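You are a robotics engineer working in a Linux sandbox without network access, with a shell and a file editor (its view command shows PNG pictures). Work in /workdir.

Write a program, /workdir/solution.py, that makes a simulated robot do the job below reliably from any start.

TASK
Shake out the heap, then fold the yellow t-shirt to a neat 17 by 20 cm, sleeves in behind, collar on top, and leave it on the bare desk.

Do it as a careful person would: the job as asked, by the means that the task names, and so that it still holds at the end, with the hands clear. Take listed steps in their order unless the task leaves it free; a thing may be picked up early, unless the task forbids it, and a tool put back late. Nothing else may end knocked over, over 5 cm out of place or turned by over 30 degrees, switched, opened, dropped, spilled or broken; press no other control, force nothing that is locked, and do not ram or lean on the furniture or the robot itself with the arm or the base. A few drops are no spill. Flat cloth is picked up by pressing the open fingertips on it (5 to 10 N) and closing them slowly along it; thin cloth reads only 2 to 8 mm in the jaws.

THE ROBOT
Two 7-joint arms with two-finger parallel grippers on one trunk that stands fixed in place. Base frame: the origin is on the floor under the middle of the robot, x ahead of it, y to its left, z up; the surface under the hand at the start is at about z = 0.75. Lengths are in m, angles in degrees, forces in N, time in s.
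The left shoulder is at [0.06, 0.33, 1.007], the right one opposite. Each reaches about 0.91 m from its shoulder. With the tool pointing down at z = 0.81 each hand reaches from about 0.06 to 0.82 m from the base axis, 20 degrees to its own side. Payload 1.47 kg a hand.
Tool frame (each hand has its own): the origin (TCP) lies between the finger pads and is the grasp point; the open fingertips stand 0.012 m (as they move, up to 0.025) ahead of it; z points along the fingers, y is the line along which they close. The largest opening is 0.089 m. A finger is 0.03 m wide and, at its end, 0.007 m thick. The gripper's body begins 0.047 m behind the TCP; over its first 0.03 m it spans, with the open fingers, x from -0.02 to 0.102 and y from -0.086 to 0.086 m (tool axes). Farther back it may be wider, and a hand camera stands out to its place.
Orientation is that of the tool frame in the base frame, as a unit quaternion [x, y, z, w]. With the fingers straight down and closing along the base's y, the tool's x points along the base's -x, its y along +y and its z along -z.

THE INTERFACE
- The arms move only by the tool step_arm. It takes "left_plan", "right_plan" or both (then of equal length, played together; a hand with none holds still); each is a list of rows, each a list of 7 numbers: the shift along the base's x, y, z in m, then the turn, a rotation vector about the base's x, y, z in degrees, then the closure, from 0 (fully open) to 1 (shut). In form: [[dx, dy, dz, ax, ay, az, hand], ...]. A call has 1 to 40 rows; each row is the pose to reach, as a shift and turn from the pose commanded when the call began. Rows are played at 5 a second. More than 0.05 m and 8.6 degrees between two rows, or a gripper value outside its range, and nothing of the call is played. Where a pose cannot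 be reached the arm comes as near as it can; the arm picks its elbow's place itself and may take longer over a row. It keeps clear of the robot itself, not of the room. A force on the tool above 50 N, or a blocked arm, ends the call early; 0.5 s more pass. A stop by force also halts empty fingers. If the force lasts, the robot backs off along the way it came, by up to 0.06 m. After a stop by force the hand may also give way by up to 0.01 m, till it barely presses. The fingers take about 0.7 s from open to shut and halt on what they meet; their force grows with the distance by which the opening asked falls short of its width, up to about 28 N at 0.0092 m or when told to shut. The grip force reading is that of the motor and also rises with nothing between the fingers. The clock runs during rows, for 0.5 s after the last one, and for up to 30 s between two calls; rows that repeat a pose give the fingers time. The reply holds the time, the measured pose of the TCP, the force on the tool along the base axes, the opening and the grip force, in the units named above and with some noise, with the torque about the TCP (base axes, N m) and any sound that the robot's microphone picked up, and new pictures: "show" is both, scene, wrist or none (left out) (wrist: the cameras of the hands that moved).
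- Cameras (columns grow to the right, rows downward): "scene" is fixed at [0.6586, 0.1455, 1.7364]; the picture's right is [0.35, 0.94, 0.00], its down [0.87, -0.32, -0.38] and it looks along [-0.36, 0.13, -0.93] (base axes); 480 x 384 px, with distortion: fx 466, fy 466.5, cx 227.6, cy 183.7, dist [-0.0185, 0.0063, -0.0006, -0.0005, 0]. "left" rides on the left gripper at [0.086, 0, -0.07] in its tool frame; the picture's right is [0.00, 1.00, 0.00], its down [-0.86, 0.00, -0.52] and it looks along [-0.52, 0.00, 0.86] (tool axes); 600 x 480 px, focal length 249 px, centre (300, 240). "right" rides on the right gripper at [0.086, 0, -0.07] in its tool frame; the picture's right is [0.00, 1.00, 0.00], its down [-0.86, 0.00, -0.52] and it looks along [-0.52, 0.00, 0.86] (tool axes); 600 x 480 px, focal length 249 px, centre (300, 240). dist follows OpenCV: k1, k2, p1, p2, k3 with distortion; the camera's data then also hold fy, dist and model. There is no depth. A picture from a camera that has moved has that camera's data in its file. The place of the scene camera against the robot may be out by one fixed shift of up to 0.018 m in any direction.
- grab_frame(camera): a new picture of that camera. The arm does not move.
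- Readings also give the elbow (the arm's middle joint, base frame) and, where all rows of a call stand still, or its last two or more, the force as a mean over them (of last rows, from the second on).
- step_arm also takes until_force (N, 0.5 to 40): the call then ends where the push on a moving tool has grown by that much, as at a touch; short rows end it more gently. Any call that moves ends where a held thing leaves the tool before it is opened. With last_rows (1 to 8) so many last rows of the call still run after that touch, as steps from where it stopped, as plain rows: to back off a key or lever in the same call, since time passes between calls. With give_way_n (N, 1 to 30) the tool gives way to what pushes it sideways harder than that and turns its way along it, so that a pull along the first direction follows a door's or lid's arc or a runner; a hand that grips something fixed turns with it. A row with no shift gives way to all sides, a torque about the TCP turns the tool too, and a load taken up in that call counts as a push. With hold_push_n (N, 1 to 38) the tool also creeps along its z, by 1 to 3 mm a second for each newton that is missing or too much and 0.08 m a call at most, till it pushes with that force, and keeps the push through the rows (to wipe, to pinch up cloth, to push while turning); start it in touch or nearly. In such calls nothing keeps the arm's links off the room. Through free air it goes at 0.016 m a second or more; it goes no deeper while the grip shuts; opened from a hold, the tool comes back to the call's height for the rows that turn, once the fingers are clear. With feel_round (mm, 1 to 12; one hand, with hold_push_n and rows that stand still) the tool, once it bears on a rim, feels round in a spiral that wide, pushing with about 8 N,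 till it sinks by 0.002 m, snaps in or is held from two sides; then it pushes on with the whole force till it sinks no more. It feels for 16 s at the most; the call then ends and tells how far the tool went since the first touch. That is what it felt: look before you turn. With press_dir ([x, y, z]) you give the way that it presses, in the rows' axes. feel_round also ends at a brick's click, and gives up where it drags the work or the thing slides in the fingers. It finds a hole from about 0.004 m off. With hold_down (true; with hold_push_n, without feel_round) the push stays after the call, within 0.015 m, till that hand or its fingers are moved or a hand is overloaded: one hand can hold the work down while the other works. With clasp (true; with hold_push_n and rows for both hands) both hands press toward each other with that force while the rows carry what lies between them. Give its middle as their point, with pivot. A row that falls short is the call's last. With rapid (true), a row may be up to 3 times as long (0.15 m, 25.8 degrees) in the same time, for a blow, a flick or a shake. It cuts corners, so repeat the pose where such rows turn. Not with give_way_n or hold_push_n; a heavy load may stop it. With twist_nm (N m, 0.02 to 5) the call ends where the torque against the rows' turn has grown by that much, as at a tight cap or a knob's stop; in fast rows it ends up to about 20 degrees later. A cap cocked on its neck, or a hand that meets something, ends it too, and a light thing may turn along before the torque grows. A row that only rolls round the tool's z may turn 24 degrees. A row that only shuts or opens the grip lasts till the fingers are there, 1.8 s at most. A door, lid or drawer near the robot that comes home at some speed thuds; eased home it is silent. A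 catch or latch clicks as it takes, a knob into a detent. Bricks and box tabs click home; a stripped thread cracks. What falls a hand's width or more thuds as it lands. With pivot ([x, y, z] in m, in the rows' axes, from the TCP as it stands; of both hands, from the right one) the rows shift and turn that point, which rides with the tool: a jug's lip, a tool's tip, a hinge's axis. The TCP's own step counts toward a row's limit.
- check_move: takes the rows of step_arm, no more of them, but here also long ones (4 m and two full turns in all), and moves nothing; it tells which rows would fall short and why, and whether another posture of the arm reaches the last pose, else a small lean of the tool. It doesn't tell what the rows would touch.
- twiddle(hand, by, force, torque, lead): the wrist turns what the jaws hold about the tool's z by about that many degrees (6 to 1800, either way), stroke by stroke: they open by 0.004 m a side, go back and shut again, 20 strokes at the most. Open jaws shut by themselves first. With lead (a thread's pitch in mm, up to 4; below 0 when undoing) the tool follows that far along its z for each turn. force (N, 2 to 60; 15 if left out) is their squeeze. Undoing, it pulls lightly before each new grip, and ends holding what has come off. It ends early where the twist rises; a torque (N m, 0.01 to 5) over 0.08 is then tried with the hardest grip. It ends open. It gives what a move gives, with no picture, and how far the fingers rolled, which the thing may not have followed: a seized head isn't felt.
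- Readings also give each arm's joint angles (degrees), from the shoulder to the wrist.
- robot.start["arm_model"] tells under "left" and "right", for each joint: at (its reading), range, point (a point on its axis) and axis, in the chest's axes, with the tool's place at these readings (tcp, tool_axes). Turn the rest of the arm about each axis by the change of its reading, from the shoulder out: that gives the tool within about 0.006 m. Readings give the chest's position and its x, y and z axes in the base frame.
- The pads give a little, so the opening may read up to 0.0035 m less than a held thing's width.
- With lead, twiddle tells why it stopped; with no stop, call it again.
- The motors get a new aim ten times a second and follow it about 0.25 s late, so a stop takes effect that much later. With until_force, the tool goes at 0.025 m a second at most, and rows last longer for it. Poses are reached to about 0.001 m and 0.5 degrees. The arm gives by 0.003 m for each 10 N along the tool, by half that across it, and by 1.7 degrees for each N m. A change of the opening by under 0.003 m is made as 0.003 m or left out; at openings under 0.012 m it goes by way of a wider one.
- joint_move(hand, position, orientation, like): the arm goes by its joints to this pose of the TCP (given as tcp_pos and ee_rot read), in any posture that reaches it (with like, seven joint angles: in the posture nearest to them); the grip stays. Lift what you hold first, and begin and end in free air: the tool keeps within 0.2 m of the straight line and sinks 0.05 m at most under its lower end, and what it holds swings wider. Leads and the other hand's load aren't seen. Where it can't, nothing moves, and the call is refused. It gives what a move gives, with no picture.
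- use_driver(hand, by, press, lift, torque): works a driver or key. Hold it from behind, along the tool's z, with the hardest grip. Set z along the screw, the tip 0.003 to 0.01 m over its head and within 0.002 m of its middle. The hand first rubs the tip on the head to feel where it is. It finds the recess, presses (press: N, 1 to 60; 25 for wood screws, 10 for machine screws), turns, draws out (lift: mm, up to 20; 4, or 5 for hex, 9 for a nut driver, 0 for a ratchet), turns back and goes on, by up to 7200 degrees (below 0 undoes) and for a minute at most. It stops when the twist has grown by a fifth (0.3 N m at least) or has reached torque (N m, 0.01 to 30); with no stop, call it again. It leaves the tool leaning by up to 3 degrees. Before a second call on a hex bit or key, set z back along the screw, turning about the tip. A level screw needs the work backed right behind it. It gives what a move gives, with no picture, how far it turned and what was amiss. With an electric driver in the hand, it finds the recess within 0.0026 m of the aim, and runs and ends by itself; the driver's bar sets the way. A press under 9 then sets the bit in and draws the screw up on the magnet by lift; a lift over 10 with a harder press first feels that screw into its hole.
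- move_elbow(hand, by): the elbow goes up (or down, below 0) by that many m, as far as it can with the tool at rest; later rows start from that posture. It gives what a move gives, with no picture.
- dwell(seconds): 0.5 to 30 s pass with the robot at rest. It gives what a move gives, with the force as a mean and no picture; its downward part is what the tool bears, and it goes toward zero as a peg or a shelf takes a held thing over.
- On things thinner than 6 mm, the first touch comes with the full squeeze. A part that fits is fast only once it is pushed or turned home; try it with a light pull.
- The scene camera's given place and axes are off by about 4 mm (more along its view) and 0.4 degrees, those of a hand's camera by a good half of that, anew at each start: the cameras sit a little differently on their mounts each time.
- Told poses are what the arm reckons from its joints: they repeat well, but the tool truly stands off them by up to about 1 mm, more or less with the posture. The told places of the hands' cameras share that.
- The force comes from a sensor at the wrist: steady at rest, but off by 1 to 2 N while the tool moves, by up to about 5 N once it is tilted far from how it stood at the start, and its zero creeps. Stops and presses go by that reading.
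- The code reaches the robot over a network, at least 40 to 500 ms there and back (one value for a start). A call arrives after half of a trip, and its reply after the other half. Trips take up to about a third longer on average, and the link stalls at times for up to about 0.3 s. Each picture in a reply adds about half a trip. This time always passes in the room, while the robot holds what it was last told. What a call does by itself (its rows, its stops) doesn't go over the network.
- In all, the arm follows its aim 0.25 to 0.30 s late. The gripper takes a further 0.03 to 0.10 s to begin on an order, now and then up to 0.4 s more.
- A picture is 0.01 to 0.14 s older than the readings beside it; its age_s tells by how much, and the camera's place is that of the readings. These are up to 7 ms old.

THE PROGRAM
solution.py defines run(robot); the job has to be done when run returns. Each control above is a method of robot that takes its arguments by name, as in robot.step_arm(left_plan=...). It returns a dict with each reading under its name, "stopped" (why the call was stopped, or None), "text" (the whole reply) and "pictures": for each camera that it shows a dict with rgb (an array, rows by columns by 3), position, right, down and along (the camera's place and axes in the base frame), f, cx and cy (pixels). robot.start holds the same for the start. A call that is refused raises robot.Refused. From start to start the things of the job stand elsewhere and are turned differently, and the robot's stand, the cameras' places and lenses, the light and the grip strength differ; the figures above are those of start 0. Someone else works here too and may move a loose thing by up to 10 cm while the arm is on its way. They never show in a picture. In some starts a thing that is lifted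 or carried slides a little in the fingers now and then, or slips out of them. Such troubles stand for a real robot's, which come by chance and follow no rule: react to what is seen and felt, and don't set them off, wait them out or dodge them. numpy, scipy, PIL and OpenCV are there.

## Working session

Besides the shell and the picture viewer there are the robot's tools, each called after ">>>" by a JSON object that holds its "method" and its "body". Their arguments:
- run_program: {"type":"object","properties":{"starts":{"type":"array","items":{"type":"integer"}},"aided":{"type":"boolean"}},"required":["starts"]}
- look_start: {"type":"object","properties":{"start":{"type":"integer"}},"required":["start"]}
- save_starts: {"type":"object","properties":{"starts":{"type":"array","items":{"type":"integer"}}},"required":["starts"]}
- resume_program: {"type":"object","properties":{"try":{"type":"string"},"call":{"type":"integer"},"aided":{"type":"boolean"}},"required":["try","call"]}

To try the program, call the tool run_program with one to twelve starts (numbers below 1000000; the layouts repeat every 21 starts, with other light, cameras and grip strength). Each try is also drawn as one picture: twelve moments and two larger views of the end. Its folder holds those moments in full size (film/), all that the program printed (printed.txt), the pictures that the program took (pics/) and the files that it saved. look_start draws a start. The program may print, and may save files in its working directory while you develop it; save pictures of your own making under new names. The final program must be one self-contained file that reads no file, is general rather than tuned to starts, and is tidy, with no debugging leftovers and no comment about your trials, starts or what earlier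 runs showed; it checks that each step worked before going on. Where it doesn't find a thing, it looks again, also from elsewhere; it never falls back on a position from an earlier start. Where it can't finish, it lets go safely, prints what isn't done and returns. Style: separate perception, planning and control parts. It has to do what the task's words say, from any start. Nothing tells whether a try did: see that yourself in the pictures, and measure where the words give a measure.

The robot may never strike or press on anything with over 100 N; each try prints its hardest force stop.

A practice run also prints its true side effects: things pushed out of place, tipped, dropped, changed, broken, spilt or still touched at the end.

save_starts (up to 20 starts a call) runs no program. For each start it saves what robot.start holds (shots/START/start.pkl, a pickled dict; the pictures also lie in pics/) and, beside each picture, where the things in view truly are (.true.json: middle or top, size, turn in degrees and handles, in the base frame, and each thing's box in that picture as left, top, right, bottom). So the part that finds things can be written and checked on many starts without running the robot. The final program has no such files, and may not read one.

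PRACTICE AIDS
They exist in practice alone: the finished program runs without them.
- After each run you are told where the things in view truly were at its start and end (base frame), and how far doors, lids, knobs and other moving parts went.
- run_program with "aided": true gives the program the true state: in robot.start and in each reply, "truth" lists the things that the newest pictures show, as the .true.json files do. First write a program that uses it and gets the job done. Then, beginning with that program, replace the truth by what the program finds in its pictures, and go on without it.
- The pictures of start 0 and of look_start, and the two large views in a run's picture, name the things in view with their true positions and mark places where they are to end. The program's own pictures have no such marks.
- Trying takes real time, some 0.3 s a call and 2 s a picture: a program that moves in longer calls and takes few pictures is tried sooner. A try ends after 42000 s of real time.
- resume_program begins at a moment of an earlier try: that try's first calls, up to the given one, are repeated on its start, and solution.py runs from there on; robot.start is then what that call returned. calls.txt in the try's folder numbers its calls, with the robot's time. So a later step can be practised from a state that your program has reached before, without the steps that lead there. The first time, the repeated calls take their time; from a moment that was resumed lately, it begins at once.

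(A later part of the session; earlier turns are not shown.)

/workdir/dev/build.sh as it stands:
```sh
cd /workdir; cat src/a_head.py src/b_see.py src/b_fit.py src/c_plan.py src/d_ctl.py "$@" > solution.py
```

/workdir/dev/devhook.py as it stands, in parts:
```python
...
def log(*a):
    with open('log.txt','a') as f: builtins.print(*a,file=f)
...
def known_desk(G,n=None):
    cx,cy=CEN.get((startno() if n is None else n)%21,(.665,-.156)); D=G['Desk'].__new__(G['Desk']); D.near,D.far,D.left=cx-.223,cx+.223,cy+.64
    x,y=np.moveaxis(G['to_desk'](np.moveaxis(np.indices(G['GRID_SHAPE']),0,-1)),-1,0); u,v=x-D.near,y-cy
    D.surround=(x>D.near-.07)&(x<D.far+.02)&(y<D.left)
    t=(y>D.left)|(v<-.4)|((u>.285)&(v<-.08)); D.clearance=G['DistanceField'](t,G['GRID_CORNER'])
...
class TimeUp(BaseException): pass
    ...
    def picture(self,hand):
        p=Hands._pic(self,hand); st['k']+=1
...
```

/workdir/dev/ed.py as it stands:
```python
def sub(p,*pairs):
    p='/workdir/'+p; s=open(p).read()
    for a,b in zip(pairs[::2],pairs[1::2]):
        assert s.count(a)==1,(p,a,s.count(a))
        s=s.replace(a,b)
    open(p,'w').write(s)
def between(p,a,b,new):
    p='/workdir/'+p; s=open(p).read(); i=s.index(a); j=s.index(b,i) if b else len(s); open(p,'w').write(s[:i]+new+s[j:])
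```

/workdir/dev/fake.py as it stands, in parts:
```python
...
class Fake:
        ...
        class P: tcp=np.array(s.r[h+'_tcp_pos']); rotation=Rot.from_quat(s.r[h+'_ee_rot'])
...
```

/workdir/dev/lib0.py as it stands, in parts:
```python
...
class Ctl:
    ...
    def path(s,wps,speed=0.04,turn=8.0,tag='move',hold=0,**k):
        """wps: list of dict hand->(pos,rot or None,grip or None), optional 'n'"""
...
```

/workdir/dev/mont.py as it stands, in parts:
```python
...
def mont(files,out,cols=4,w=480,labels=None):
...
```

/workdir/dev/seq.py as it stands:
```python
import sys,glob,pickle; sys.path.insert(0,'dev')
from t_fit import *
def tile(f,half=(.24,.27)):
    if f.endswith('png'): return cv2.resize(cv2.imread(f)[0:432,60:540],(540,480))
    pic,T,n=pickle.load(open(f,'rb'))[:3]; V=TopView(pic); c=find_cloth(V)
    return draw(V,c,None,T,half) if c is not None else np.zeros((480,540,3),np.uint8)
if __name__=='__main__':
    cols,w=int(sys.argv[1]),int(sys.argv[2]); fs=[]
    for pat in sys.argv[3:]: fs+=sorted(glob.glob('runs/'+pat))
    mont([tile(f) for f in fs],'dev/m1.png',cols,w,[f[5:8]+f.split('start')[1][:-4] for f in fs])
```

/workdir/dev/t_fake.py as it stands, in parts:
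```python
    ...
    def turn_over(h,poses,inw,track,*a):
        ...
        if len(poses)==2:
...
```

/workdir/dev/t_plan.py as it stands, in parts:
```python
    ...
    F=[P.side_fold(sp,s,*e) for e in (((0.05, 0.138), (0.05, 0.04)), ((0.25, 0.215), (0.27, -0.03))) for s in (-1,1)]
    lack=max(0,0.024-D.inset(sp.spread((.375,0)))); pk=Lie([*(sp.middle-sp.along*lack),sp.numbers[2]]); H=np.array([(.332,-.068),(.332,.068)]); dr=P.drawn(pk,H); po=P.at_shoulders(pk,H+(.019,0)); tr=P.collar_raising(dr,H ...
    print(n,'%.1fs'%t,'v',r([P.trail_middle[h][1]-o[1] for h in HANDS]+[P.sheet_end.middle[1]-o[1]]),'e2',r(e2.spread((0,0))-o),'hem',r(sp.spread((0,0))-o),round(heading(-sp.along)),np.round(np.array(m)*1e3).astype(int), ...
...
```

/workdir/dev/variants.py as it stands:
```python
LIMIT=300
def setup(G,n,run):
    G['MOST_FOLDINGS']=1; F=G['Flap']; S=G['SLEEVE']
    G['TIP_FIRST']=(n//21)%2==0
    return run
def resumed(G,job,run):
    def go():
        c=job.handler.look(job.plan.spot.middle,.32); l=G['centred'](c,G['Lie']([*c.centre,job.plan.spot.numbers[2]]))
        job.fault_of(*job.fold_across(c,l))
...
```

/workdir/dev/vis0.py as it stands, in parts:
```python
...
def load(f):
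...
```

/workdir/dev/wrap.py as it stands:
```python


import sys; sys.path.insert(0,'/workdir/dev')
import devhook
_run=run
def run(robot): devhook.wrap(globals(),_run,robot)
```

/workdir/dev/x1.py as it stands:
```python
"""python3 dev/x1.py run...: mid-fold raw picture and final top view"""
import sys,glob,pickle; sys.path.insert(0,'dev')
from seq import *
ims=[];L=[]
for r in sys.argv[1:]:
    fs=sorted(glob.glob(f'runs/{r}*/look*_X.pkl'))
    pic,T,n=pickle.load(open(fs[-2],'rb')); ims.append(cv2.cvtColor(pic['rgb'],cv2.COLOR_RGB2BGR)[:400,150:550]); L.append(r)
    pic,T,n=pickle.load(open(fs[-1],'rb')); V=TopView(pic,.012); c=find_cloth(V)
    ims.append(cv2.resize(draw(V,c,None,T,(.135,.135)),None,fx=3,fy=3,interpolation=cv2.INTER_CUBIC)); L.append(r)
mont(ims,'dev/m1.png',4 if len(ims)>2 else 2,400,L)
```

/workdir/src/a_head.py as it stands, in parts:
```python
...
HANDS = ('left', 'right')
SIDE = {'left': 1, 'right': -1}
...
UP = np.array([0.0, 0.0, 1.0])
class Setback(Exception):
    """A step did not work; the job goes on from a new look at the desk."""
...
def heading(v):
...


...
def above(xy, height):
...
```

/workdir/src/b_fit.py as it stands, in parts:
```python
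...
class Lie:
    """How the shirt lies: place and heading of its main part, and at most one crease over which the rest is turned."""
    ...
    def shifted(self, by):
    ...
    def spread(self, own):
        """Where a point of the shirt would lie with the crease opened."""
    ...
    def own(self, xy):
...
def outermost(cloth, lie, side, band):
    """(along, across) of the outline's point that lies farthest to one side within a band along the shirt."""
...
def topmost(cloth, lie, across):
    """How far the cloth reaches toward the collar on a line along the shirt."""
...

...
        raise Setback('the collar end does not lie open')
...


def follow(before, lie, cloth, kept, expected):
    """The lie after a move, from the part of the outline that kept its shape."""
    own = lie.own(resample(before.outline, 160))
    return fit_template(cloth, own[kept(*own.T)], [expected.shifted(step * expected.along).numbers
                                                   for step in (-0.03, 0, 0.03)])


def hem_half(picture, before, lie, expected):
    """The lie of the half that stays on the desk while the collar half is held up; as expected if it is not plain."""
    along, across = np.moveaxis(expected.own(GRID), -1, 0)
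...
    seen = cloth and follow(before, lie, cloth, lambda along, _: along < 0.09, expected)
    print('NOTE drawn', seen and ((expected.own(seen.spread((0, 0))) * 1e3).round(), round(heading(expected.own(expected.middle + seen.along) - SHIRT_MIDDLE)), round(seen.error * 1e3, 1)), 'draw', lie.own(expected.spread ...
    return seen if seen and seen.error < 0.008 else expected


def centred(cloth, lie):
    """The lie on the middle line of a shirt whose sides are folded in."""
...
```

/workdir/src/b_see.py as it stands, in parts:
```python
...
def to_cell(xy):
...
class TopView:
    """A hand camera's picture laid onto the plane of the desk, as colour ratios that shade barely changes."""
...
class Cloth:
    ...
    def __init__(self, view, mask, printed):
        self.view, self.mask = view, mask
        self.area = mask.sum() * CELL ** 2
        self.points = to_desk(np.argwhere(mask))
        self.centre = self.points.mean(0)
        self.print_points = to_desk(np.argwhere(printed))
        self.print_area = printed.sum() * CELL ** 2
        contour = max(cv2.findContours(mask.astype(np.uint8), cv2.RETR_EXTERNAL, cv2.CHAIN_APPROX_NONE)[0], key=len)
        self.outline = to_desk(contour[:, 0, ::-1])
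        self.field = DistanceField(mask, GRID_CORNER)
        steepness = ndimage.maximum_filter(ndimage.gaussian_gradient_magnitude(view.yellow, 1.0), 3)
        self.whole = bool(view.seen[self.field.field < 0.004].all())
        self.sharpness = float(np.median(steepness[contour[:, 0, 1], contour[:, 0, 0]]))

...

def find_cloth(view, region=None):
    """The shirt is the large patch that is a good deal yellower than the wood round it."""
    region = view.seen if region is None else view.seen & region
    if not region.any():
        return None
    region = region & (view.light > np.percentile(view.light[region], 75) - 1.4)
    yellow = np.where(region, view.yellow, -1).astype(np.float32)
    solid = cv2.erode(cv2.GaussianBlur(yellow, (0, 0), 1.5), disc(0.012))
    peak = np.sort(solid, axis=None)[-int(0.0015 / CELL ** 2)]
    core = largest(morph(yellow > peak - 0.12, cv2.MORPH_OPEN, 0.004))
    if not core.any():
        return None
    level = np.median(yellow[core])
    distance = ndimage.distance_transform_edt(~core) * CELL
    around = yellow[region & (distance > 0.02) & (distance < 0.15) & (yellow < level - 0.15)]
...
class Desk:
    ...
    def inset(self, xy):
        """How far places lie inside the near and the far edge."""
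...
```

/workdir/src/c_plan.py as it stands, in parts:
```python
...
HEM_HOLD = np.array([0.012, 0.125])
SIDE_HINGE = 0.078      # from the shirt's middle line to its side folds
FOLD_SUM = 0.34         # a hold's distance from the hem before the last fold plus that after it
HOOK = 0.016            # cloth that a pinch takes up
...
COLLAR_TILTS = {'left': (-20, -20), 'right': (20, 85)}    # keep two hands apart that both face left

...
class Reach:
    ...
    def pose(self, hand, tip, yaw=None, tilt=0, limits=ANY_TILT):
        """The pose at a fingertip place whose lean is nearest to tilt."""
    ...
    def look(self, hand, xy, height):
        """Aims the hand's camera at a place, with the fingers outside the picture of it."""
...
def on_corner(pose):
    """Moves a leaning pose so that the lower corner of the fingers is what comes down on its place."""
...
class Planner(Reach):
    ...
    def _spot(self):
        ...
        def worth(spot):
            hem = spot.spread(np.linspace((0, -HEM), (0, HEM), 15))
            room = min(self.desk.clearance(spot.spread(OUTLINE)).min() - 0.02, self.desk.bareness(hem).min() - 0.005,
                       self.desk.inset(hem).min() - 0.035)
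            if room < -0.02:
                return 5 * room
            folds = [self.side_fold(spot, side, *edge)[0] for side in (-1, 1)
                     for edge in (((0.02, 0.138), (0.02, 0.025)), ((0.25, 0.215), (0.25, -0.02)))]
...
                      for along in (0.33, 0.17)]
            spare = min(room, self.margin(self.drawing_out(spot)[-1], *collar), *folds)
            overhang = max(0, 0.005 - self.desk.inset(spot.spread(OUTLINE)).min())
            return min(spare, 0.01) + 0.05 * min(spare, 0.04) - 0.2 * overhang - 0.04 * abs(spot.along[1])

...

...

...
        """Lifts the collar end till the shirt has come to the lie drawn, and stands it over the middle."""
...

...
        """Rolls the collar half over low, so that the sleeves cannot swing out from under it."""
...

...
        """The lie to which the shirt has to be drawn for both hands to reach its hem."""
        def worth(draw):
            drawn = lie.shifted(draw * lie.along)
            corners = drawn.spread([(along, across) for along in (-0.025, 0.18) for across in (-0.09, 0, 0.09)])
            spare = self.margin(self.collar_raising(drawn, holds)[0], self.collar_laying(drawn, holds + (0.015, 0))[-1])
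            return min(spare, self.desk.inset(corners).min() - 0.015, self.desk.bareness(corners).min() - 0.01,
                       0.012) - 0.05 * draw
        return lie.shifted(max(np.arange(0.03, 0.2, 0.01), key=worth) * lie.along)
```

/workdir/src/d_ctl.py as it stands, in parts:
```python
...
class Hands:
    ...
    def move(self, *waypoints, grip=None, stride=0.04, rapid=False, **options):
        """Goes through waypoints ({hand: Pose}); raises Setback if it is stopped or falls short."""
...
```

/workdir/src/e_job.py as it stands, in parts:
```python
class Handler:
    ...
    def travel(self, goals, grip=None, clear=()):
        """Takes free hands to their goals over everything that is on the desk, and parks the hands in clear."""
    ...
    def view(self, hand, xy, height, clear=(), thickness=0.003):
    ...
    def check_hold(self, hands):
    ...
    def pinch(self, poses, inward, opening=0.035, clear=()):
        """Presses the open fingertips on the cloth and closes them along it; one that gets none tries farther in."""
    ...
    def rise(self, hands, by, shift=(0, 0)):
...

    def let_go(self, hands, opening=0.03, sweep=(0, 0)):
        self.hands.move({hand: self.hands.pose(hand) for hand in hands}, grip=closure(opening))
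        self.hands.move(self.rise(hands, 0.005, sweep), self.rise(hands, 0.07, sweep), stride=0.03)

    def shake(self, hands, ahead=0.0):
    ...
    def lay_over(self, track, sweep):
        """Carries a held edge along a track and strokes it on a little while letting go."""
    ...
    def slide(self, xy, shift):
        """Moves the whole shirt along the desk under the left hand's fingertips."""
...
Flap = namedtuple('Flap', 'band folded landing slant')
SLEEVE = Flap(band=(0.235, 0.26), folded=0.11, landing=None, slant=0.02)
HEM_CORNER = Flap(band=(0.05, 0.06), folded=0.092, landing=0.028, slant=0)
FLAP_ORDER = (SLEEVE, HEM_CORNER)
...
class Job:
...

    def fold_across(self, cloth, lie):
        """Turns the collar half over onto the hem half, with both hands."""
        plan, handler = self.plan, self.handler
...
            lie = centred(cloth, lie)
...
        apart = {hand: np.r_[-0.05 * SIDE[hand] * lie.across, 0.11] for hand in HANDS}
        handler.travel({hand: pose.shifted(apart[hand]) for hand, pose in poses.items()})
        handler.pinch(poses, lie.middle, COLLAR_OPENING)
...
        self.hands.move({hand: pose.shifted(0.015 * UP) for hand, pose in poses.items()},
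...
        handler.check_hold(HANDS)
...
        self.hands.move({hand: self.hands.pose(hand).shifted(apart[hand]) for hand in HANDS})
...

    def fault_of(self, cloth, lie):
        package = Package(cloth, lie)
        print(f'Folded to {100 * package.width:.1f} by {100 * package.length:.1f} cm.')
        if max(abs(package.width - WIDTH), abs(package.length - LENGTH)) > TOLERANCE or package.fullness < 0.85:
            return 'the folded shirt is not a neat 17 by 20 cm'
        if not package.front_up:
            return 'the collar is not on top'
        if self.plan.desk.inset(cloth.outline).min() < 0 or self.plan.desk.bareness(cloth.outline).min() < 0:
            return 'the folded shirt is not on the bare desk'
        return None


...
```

>>> {"method": "resume_program", "body": {"try": "020_start536", "call": 171, "aided": true}}

```text
start 536: the program ran to its end; ended at 418 s after 20 calls; force stops 0; side effects: none; picture: runs/024_start536/film.png
truly, at the start (base frame, m): bare desk top [0.515, 0.294, 0.75], turned -90.0 degrees; yellow t-shirt middle [0.434, 0.712, 0.784], its own corners (two of the hem, then the upper outer ends) [[0.35, 0.654, 0.753], [0.439, 0.677, 0.751], [0.52, 0.663, 0.754], [0.374, 0.794, 0.751]], the middle of its top edge [0.513, 0.778, 0.761], 23% lying open; white box middle [0.713, 0.05, 0.825], turned -93.0 degrees; blue towel middle [0.437, -0.212, 0.771], its own corners [[0.443, -0.167, 0.753], [0.511, -0.279, 0.753], [0.442, -0.33, 0.758], [0.334, -0.127, 0.754]], 29% lying open
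truly, at the end (base frame, m): bare desk top [0.515, 0.294, 0.75], turned -90.0 degrees; yellow t-shirt middle [0.447, 0.436, 0.763], its own corners (two of the hem, then the upper outer ends) [[0.51, 0.464, 0.763], [0.526, 0.413, 0.764], [0.493, 0.45, 0.755], [0.451, 0.401, 0.762]], the middle of its top edge [0.526, 0.435, 0.764], 28% lying open; blue towel middle [0.437, -0.212, 0.771], its own corners [[0.443, -0.167, 0.753], [0.511, -0.279, 0.753], [0.442, -0.33, 0.758], [0.334, -0.127, 0.754]], 29% lying open
Folded to 19.4 by 18.6 cm.
Done: the shirt lies folded on the desk.
```

```bash
cd /workdir; grep 'NOTE\|pinch l' runs/024_start536/log.txt | cut -c1-230; python3 dev/x1.py 024
```

```text
NOTE edges -81/81 -85/83 -83/85 -84/80 -84/86 -87/87 -89/87
#9 [61] t=394.4 run/fold_across/pinch l:[0.3327, 0.5217, 0.7806] F[1.2, 1.5, 7.6] w0.0124 g1.8 q[-48, 5, 6, 146, 20, 44, 32] r:[0.3382, 0.3776, 0.7821] F[1.1, -1.0, 7.2] w0.0132 g1.4 q[57, 61, 17, 63, -9, 40, -21]
#10 [74] t=395.6 run/fold_across/pinch l:[0.33, 0.52, 0.7824] F[0.5, 0.6, 0.3] w0.0036 g3.8 q[-48, 4, 6, 146, 20, 45, 32] r:[0.3362, 0.3771, 0.7825] F[0.6, 0.0, 2.2] w0.0044 g25.1 q[57, 61, 17, 63, -9, 39, -21]
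NOTE drawn (array([-6., 16.]), -3, 3.4) draw 0.18
```

View /workdir/dev/m1.png

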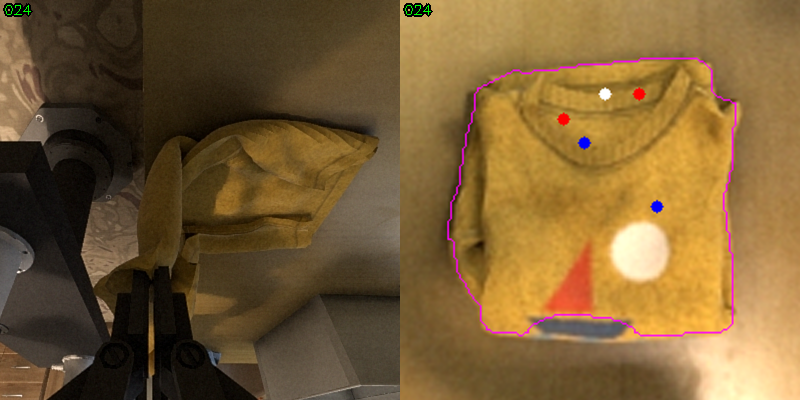

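```bash
cd /workdir; cat > /tmp/e1.py <<'E'
from ed import *
between('src/c_plan.py',"    def at_shoulders(","    def drawn(",'''    def at_shoulders(self, lie, holds, height=0.002):
        """Both hands over the narrow shirt, at holds in its own axes, their jaws closing along it."""
        return {hand: on_corner(self.pose(hand, above(xy, height), heading(-lie.across), 0, COLLAR_TILTS[hand]))
                for hand, xy in zip(HANDS, lie.spread(holds))}

    def collar_raising(self, drawn, holds):
        """Lifts the collar end till the shirt has come to the lie drawn, and stands it over the middle."""
        return [self.at_shoulders(drawn, holds - (back, 0), height)
                for back, height in ((0.06, 0.137), (holds[:, 0].mean() - 0.2, 0.145))]

    def collar_laying(self, lie, holds):
        """Rolls the collar half over low, so that the sleeves cannot swing out from under it."""
        return [self.at_shoulders(lie, holds * (-1, 1) + (FOLD_SUM + short, 0), height)
                for short, height in ((0.12, 0.085), (0.06, 0.04), (0, 0.024))]

''')
sub('src/c_plan.py',"LAYING = ((0.12, 0.085), (0.06, 0.04), (0, 0.024))\n","","COLLAR_HOLD = 0.077\n","COLLAR_OPENING = 0.038\n","SIDE_HINGE = 0.087","SIDE_HINGE = 0.078","FOLD_SUM = 0.345 ","FOLD_SUM = 0.34  ",
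"def drawn(self, lie, hold):","def drawn(self, lie, holds):","self.collar_raising(drawn, hold)[0], self.collar_laying(drawn, hold + 0.015)[-1])","self.collar_raising(drawn, holds)[0], self.collar_laying(drawn, holds + (0.015, 0))[-1])",
"""            collar = [self.at_shoulders(spot, along + (spot.spread((0.37, 0))[0] - self.desk.near))
                      for along in (0.33, 0.17)]
""","""            inset = spot.spread((0.37, 0))[0] - self.desk.near
            collar = [self.at_shoulders(spot, [(along + inset, -0.068), (along + inset, 0.068)])
                      for along in (0.33, 0.17)]
""")
sub('src/b_fit.py',"def follow(before,",'''def shoulders(cloth, lie):
    """Pinch places for the left and the right hand that take the shoulders with the flaps lying on them."""
    sides = [side * np.clip(outermost(cloth, lie, side, (0.29, 0.335))[1] - 0.011, 0.06, 0.085) for side in (-1, 1)]
    holds = np.array([(topmost(cloth, lie, across) - 0.02, across) for across in sides])
    if holds[:, 0].min() < 0.29:
        raise Setback('the collar end does not lie open')
    return holds


def follow(before,''')
between('src/e_job.py',"    def fold_across(","    def fault_of(",'''    def fold_across(self, cloth, lie):
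        """Turns the collar half over onto the hem half, with both hands."""
        plan, handler = self.plan, self.handler
        lack = 0.042 - plan.desk.inset(lie.spread(shoulders(cloth, lie))).min()
        if lack > 0.01:
            handler.slide(lie.spread((0.1, 0)), -lack * lie.along)
            cloth = handler.look(lie.middle - lack * lie.along, 0.32)
            lie = centred(cloth, lie)
        holds = shoulders(cloth, lie)
        poses = plan.at_shoulders(lie, holds)
        apart = {hand: np.r_[-0.05 * SIDE[hand] * lie.across, 0.11] for hand in HANDS}
        handler.travel({hand: pose.shifted(apart[hand]) for hand, pose in poses.items()})
        handler.pinch(poses, lie.middle, COLLAR_OPENING)
        holds[:, 0] -= COLLAR_OPENING / 2
        drawn = plan.drawn(lie, holds)
        self.hands.move({hand: pose.shifted(0.015 * UP) for hand, pose in poses.items()},
                        *plan.collar_raising(drawn, holds), stride=0.03)
        handler.check_hold(HANDS)
        lie = hem_half(self.hands.picture('left'), cloth, lie, drawn)
        holds[:, 0] -= np.clip(drawn.own(lie.spread(holds * (0, 1)))[:, 0], -0.025, 0.025)
        handler.lay_over(plan.collar_laying(lie, holds), 0.025)
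        self.hands.move({hand: self.hands.pose(hand).shifted(apart[hand]) for hand in HANDS})
        self.place = lie.spread((0.08, 0))
        return handler.look(self.place, 0.3, 0.012), lie

''')
sub('src/e_job.py',"COLLAR_DEPTH, COLLAR_OPENING, COLLAR_SWEEP = 0.018, 0.038, 0.025\n","","folded=0.098, landing=0.045","folded=0.092, landing=0.028","folded=0.12,","folded=0.11,")
sub('src/b_fit.py',"TopView(picture, 0.008), (along","TopView(picture, 0.011), (along")
sub('dev/variants.py',"    job.run=go","    if job.hands.reading['time_s']>370: job.run=go")
sub('dev/t_plan.py',"dr=P.drawn(pk,.342); po=P.at_shoulders(pk,.355); tr=P.collar_raising(dr,.342)+P.collar_laying(dr,.342)","H=np.array([(.332,-.068),(.332,.068)]); dr=P.drawn(pk,H); po=P.at_shoulders(pk,H+(.019,0)); tr=P.collar_raising(dr,H)+P.collar_laying(dr,H)")
E
PYTHONPATH=dev python3 /tmp/e1.py; sh dev/build.sh src/e_job.py dev/wrap.py; python3 dev/t_plan.py | cut -c1-200; cat dev/t_fake.py; grep -m3 't=' runs/020_start536/log.txt | cut -c1-60
```

```text
0 0.8s v [20 24 18] e2 [ 5 16] hem [38 21] 0 [17 14 15 18 17 15 15 15 10] l137/-0 l42/-0 l73/-0 l37/-0 draw 15 27 -20 20 -20 20
1 0.7s v [18 30 22] e2 [ 8 20] hem [38 20] 0 [20 18 18 15 51 21 16 40 40] l112/-0 l31/-0 l88/-0 l37/-0 draw 6 24 -20 20 -20 20
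3 1.1s v [20 32 20] e2 [ 5 24] hem [37 26] 0 [15 16 16 23  8 17 17 15  4] l14/-0 r11/-0 l38/-0 l36/-0 draw 13 13 -20 20 -20 27
5 0.9s v [16 28 16] e2 [ 5 24] hem [33 22] 0 [44 15 20 16  8 14 15 10  7] l169/-0 l61/-0 l19/-0 l19/-0 draw 18 -33 -20 20 -20 45
7 0.7s v [18 28 20] e2 [ 8 20] hem [37 22] 0 [15 16 18 16  8 19 15 10 -2] l38/-0 l32/-0 l99/-0 l40/-0 draw 19 8 -20 20 -20 32
8 0.7s v [20 28 16] e2 [ 5 16] hem [37 22] 0 [38 15 16 19 16 16 17 10  4] l180/-0 l52/-0 l13/15 l19/-0 draw 11 9 -20 20 -20 30
10 1.5s v [18 30 16] e2 [ 8 20] hem [37 25] 0 [21 13 16 15  7 15 18 14  3] l7/-4 l8/-15 l68/0 l25/0 draw 19 10 -20 20 -20 30
11 1.1s v [20 24 14] e2 [ 5 18] hem [32 17] -3 [26 15 16 15 -1 15 17  0  7] l127/-3 l11/-0 l34/-3 l27/-3 draw 19 4 -20 20 -20 52
13 0.6s v [18 26 20] e2 [ 8 22] hem [37 24] 0 [19 15 23 16  7 19 16 10 -2] l77/0 l74/0 l81/0 l49/0 draw 19 6 -20 20 -20 37
14 0.8s v [20 28 22] e2 [ 8 22] hem [38 30] 0 [17 15 18 20 21 22 17 15  9] l100/0 l112/0 l23/0 l72/0 draw 10 12 -20 20 -20 25
15 0.7s v [18 28 22] e2 [ 5 26] hem [39 29] 0 [16 15 15 17 19 19 17 20  8] l83/0 l43/0 l29/0 l64/0 draw 9 10 -20 20 -20 30
17 1.0s v [18 28 14] e2 [ 8 28] hem [37 26] 0 [18 16 14 18 11 18 17 16 10] l16/0 l10/-21 l60/0 l55/0 draw 16 10 -20 20 -20 35
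18 0.7s v [20 30 22] e2 [ 8 28] hem [38 30] 0 [23 18 22 15 11 17 21 20  7] l82/-0 l30/-0 l21/-0 l72/-0 draw 6 12 -20 20 -20 32
import sys,os,time; sys.path.insert(0,'/workdir/dev')
from fake import *
from solution import OUTLINE,Lie,resample,heading
R=resample(OUTLINE,300); O={n:getattr(S.Handler,n) for n in ('view','look','turn_over','slide','lay','let_go')}
def script(F):
    st=dict(n=0,own=R.copy(),lie=None)
    def view(h,hand,xy,height,clear=(),*a):
        if not clear:
            t=h.hands.pose(S.other(hand)).tip[:2]; d=np.array([0,S.SIDE[hand]*.38]); F.poly=np.array([t,t+d/2+(.07,0),t+d,t+d/2-(.07,0)])
        return O['view'](h,hand,xy,height,clear,*a)
    def let_go(h,hands,*a):
        O['let_go'](h,hands,*a); P=h.plan; st['n']+=1
        def creased(l): q=l.spread(R); b=l.beyond(q); cut=q-np.maximum(b,0)[:,None]*l.normal; return [cut,l.mirrored(q-np.minimum(b,0)[:,None]*l.normal)]
        if st['n']==1:
            e=P.sheet_end.spread((0,0)); F.poly=creased(Lie([e[0]+.05,e[1]-.01,np.radians(-55),np.pi,-e[0]+.02]))
        elif st['n']==2:
            l=Lie.with_hem_at(P.sleeves_end.spread((-.255,0)),heading(P.sleeves_end.along)); F.poly=creased(Lie([*l.numbers,l.numbers[2],l.spread((.27,0))@l.along]))
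        elif st['n']==3: st['lie']=P.spot; F.poly=P.spot.spread(R)
    def turn_over(h,poses,inw,track,*a):
        O['turn_over'](h,poses,inw,track,*a); l=st['lie']; o=st['own']
        if len(poses)==2:
            c=np.mean([p.tip[:2] for p in track[-1].values()],0); F.poly=Lie.with_hem_at(c-.02*l.along,heading(l.along)).spread(np.clip(o,-1,(.2,1))); F.ink=c+.1*l.along+.02*np.array([(1,1),(1,-1),(-1,-1),(-1,1)]); return
        a,b=l.own(list(poses.values())[0].tip[:2]); m=(o[:,1]*b>0)&((o[:,0]>.17) if a>.15 else (o[:,0]<=.17)); o[m,1]=np.clip(o[m,1],-.087,.087); F.poly=l.spread(o)
    def slide(h,xy,shift): O['slide'](h,xy,shift); st['lie']=Lie(st['lie'].numbers+(*shift,0)); F.poly=F.poly+shift
    for f in (view,let_go,turn_over,slide): setattr(S.Handler,f.__name__,f)
for i,n in enumerate(map(int,sys.argv[1:])):
    d=f'/tmp/f/000_start{n+21*i}'; os.makedirs(d,exist_ok=True); os.chdir(d); open('log.txt','w')
    F=Fake(n); script(F); t=time.time()
    S.run(F); print(n,'sim %.0f cpu %.0f'%(F.r['time_s'],time.time()-t),F.faults[:4]); os.system('grep -E "^(STEP|PRINT Set)" log.txt | cut -d" " -f2 | tr "\\n" " "; echo; grep -A30 Traceback log.txt | tail -8')
#1 [3] t=293.3 view/travel/move l:[0.3192, 0.4889, 1.1723] F
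STEP fold_flap 293.3 Flap(band=(0.235, 0.26), folded=0.12, l
#3 [7] t=297.4 pinch/travel/move l:[0.4128, 0.6544, 0.8015] 
```

```bash
cd /workdir; sed -i 's/np.arange(0.03, 0.2, 0.01), key=worth/np.arange(0.03, 0.225, 0.01), key=worth/' src/c_plan.py; sh dev/build.sh src/e_job.py dev/wrap.py; python3 -c "import solution"
```

```text
(no output)
```

>>> {"method": "resume_program", "body": {"try": "018_start536", "call": 128, "aided": true}}

```text
start 536: the program ran to its end; ended at 455 s after 79 calls; force stops 0; side effects: none; picture: runs/025_start536/film.png
truly, at the start (base frame, m): bare desk top [0.515, 0.294, 0.75], turned -90.0 degrees; yellow t-shirt middle [0.434, 0.712, 0.784], its own corners (two of the hem, then the upper outer ends) [[0.35, 0.654, 0.753], [0.439, 0.677, 0.751], [0.52, 0.663, 0.754], [0.374, 0.794, 0.751]], the middle of its top edge [0.513, 0.778, 0.761], 23% lying open; white box middle [0.713, 0.05, 0.825], turned -93.0 degrees; blue towel middle [0.437, -0.212, 0.771], its own corners [[0.443, -0.167, 0.753], [0.511, -0.279, 0.753], [0.442, -0.33, 0.758], [0.334, -0.127, 0.754]], 29% lying open
truly, at the end (base frame, m): bare desk top [0.515, 0.294, 0.75], turned -90.0 degrees; yellow t-shirt middle [0.454, 0.475, 0.767], its own corners (two of the hem, then the upper outer ends) [[0.522, 0.525, 0.764], [0.529, 0.474, 0.764], [0.449, 0.478, 0.755], [0.456, 0.448, 0.767]], the middle of its top edge [0.513, 0.487, 0.78], 26% lying open; blue towel middle [0.437, -0.212, 0.771], its own corners [[0.443, -0.167, 0.753], [0.511, -0.279, 0.753], [0.442, -0.33, 0.758], [0.334, -0.127, 0.754]], 29% lying open
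Not done: the shirt is not folded.
```

```bash
cd /workdir; grep 'NOTE\|STEP\|PRINT\|PACK' runs/025_start536/log.txt | cut -c1-150; python3 dev/seq.py 4 400 '025*/look*'
```

```text
STEP lay_by_sleeves 293.3
STEP fold 335.6
STEP fold_flap 335.6 Flap(band=(0.235, 0.26), folded=0.11, landing=None, slant=0.02) -1
STEP fold_flap 355.1 Flap(band=(0.235, 0.26), folded=0.11, landing=None, slant=0.02) 1
STEP fold_flap 373.0 Flap(band=(0.05, 0.06), folded=0.092, landing=0.028, slant=0) -1
STEP fold_flap 389.9 Flap(band=(0.05, 0.06), folded=0.092, landing=0.028, slant=0) 1
NOTE edges -74/69 -74/75 -64/73 -68/62 -70/70 -72/72 -72/78
STEP fold_across 406.1
NOTE drawn (array([-5., -7.]), 6, 5.5) draw 0.17
PRINT Setback: a pose was out of reach
PRINT Not done: the shirt is not folded.
```

View /workdir/dev/m1.png

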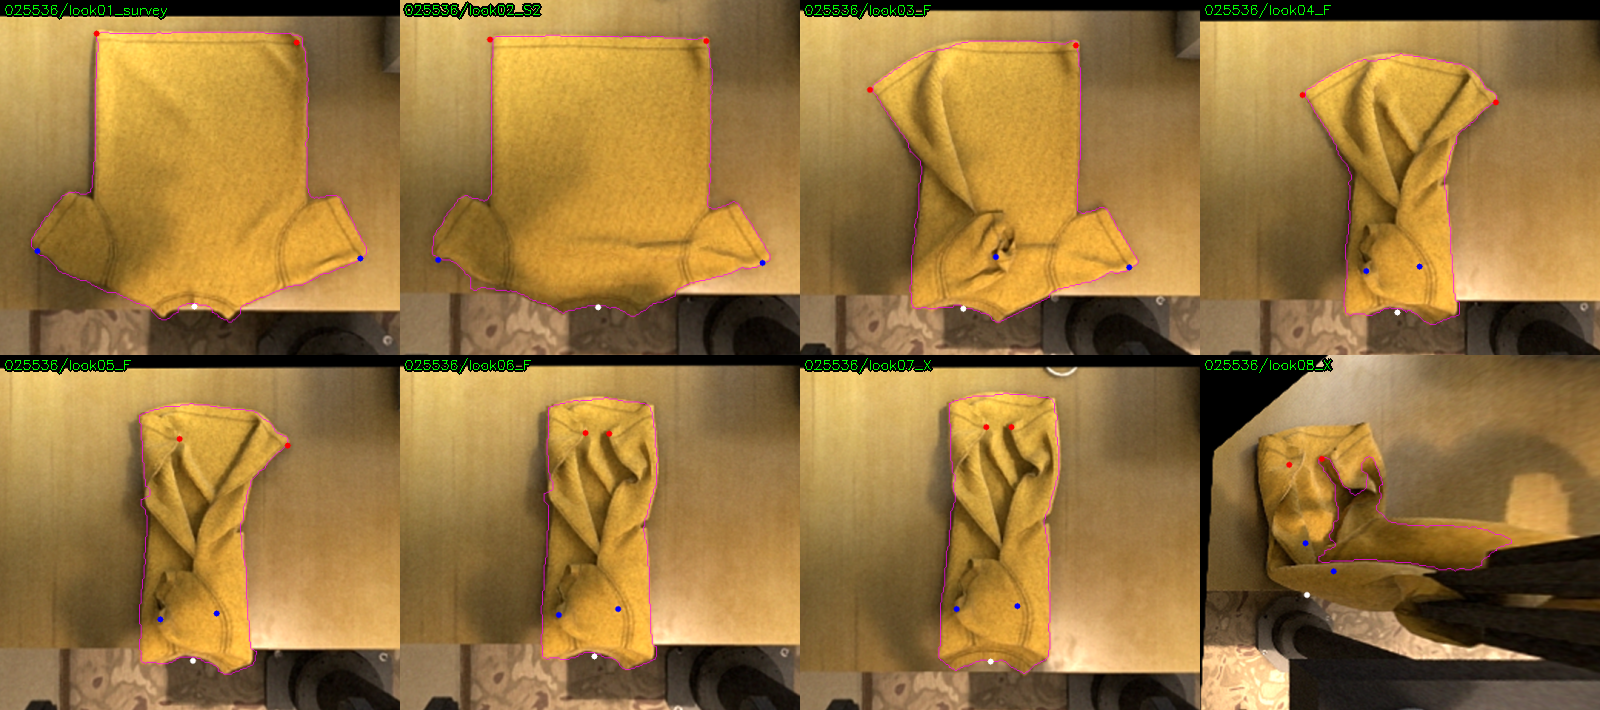

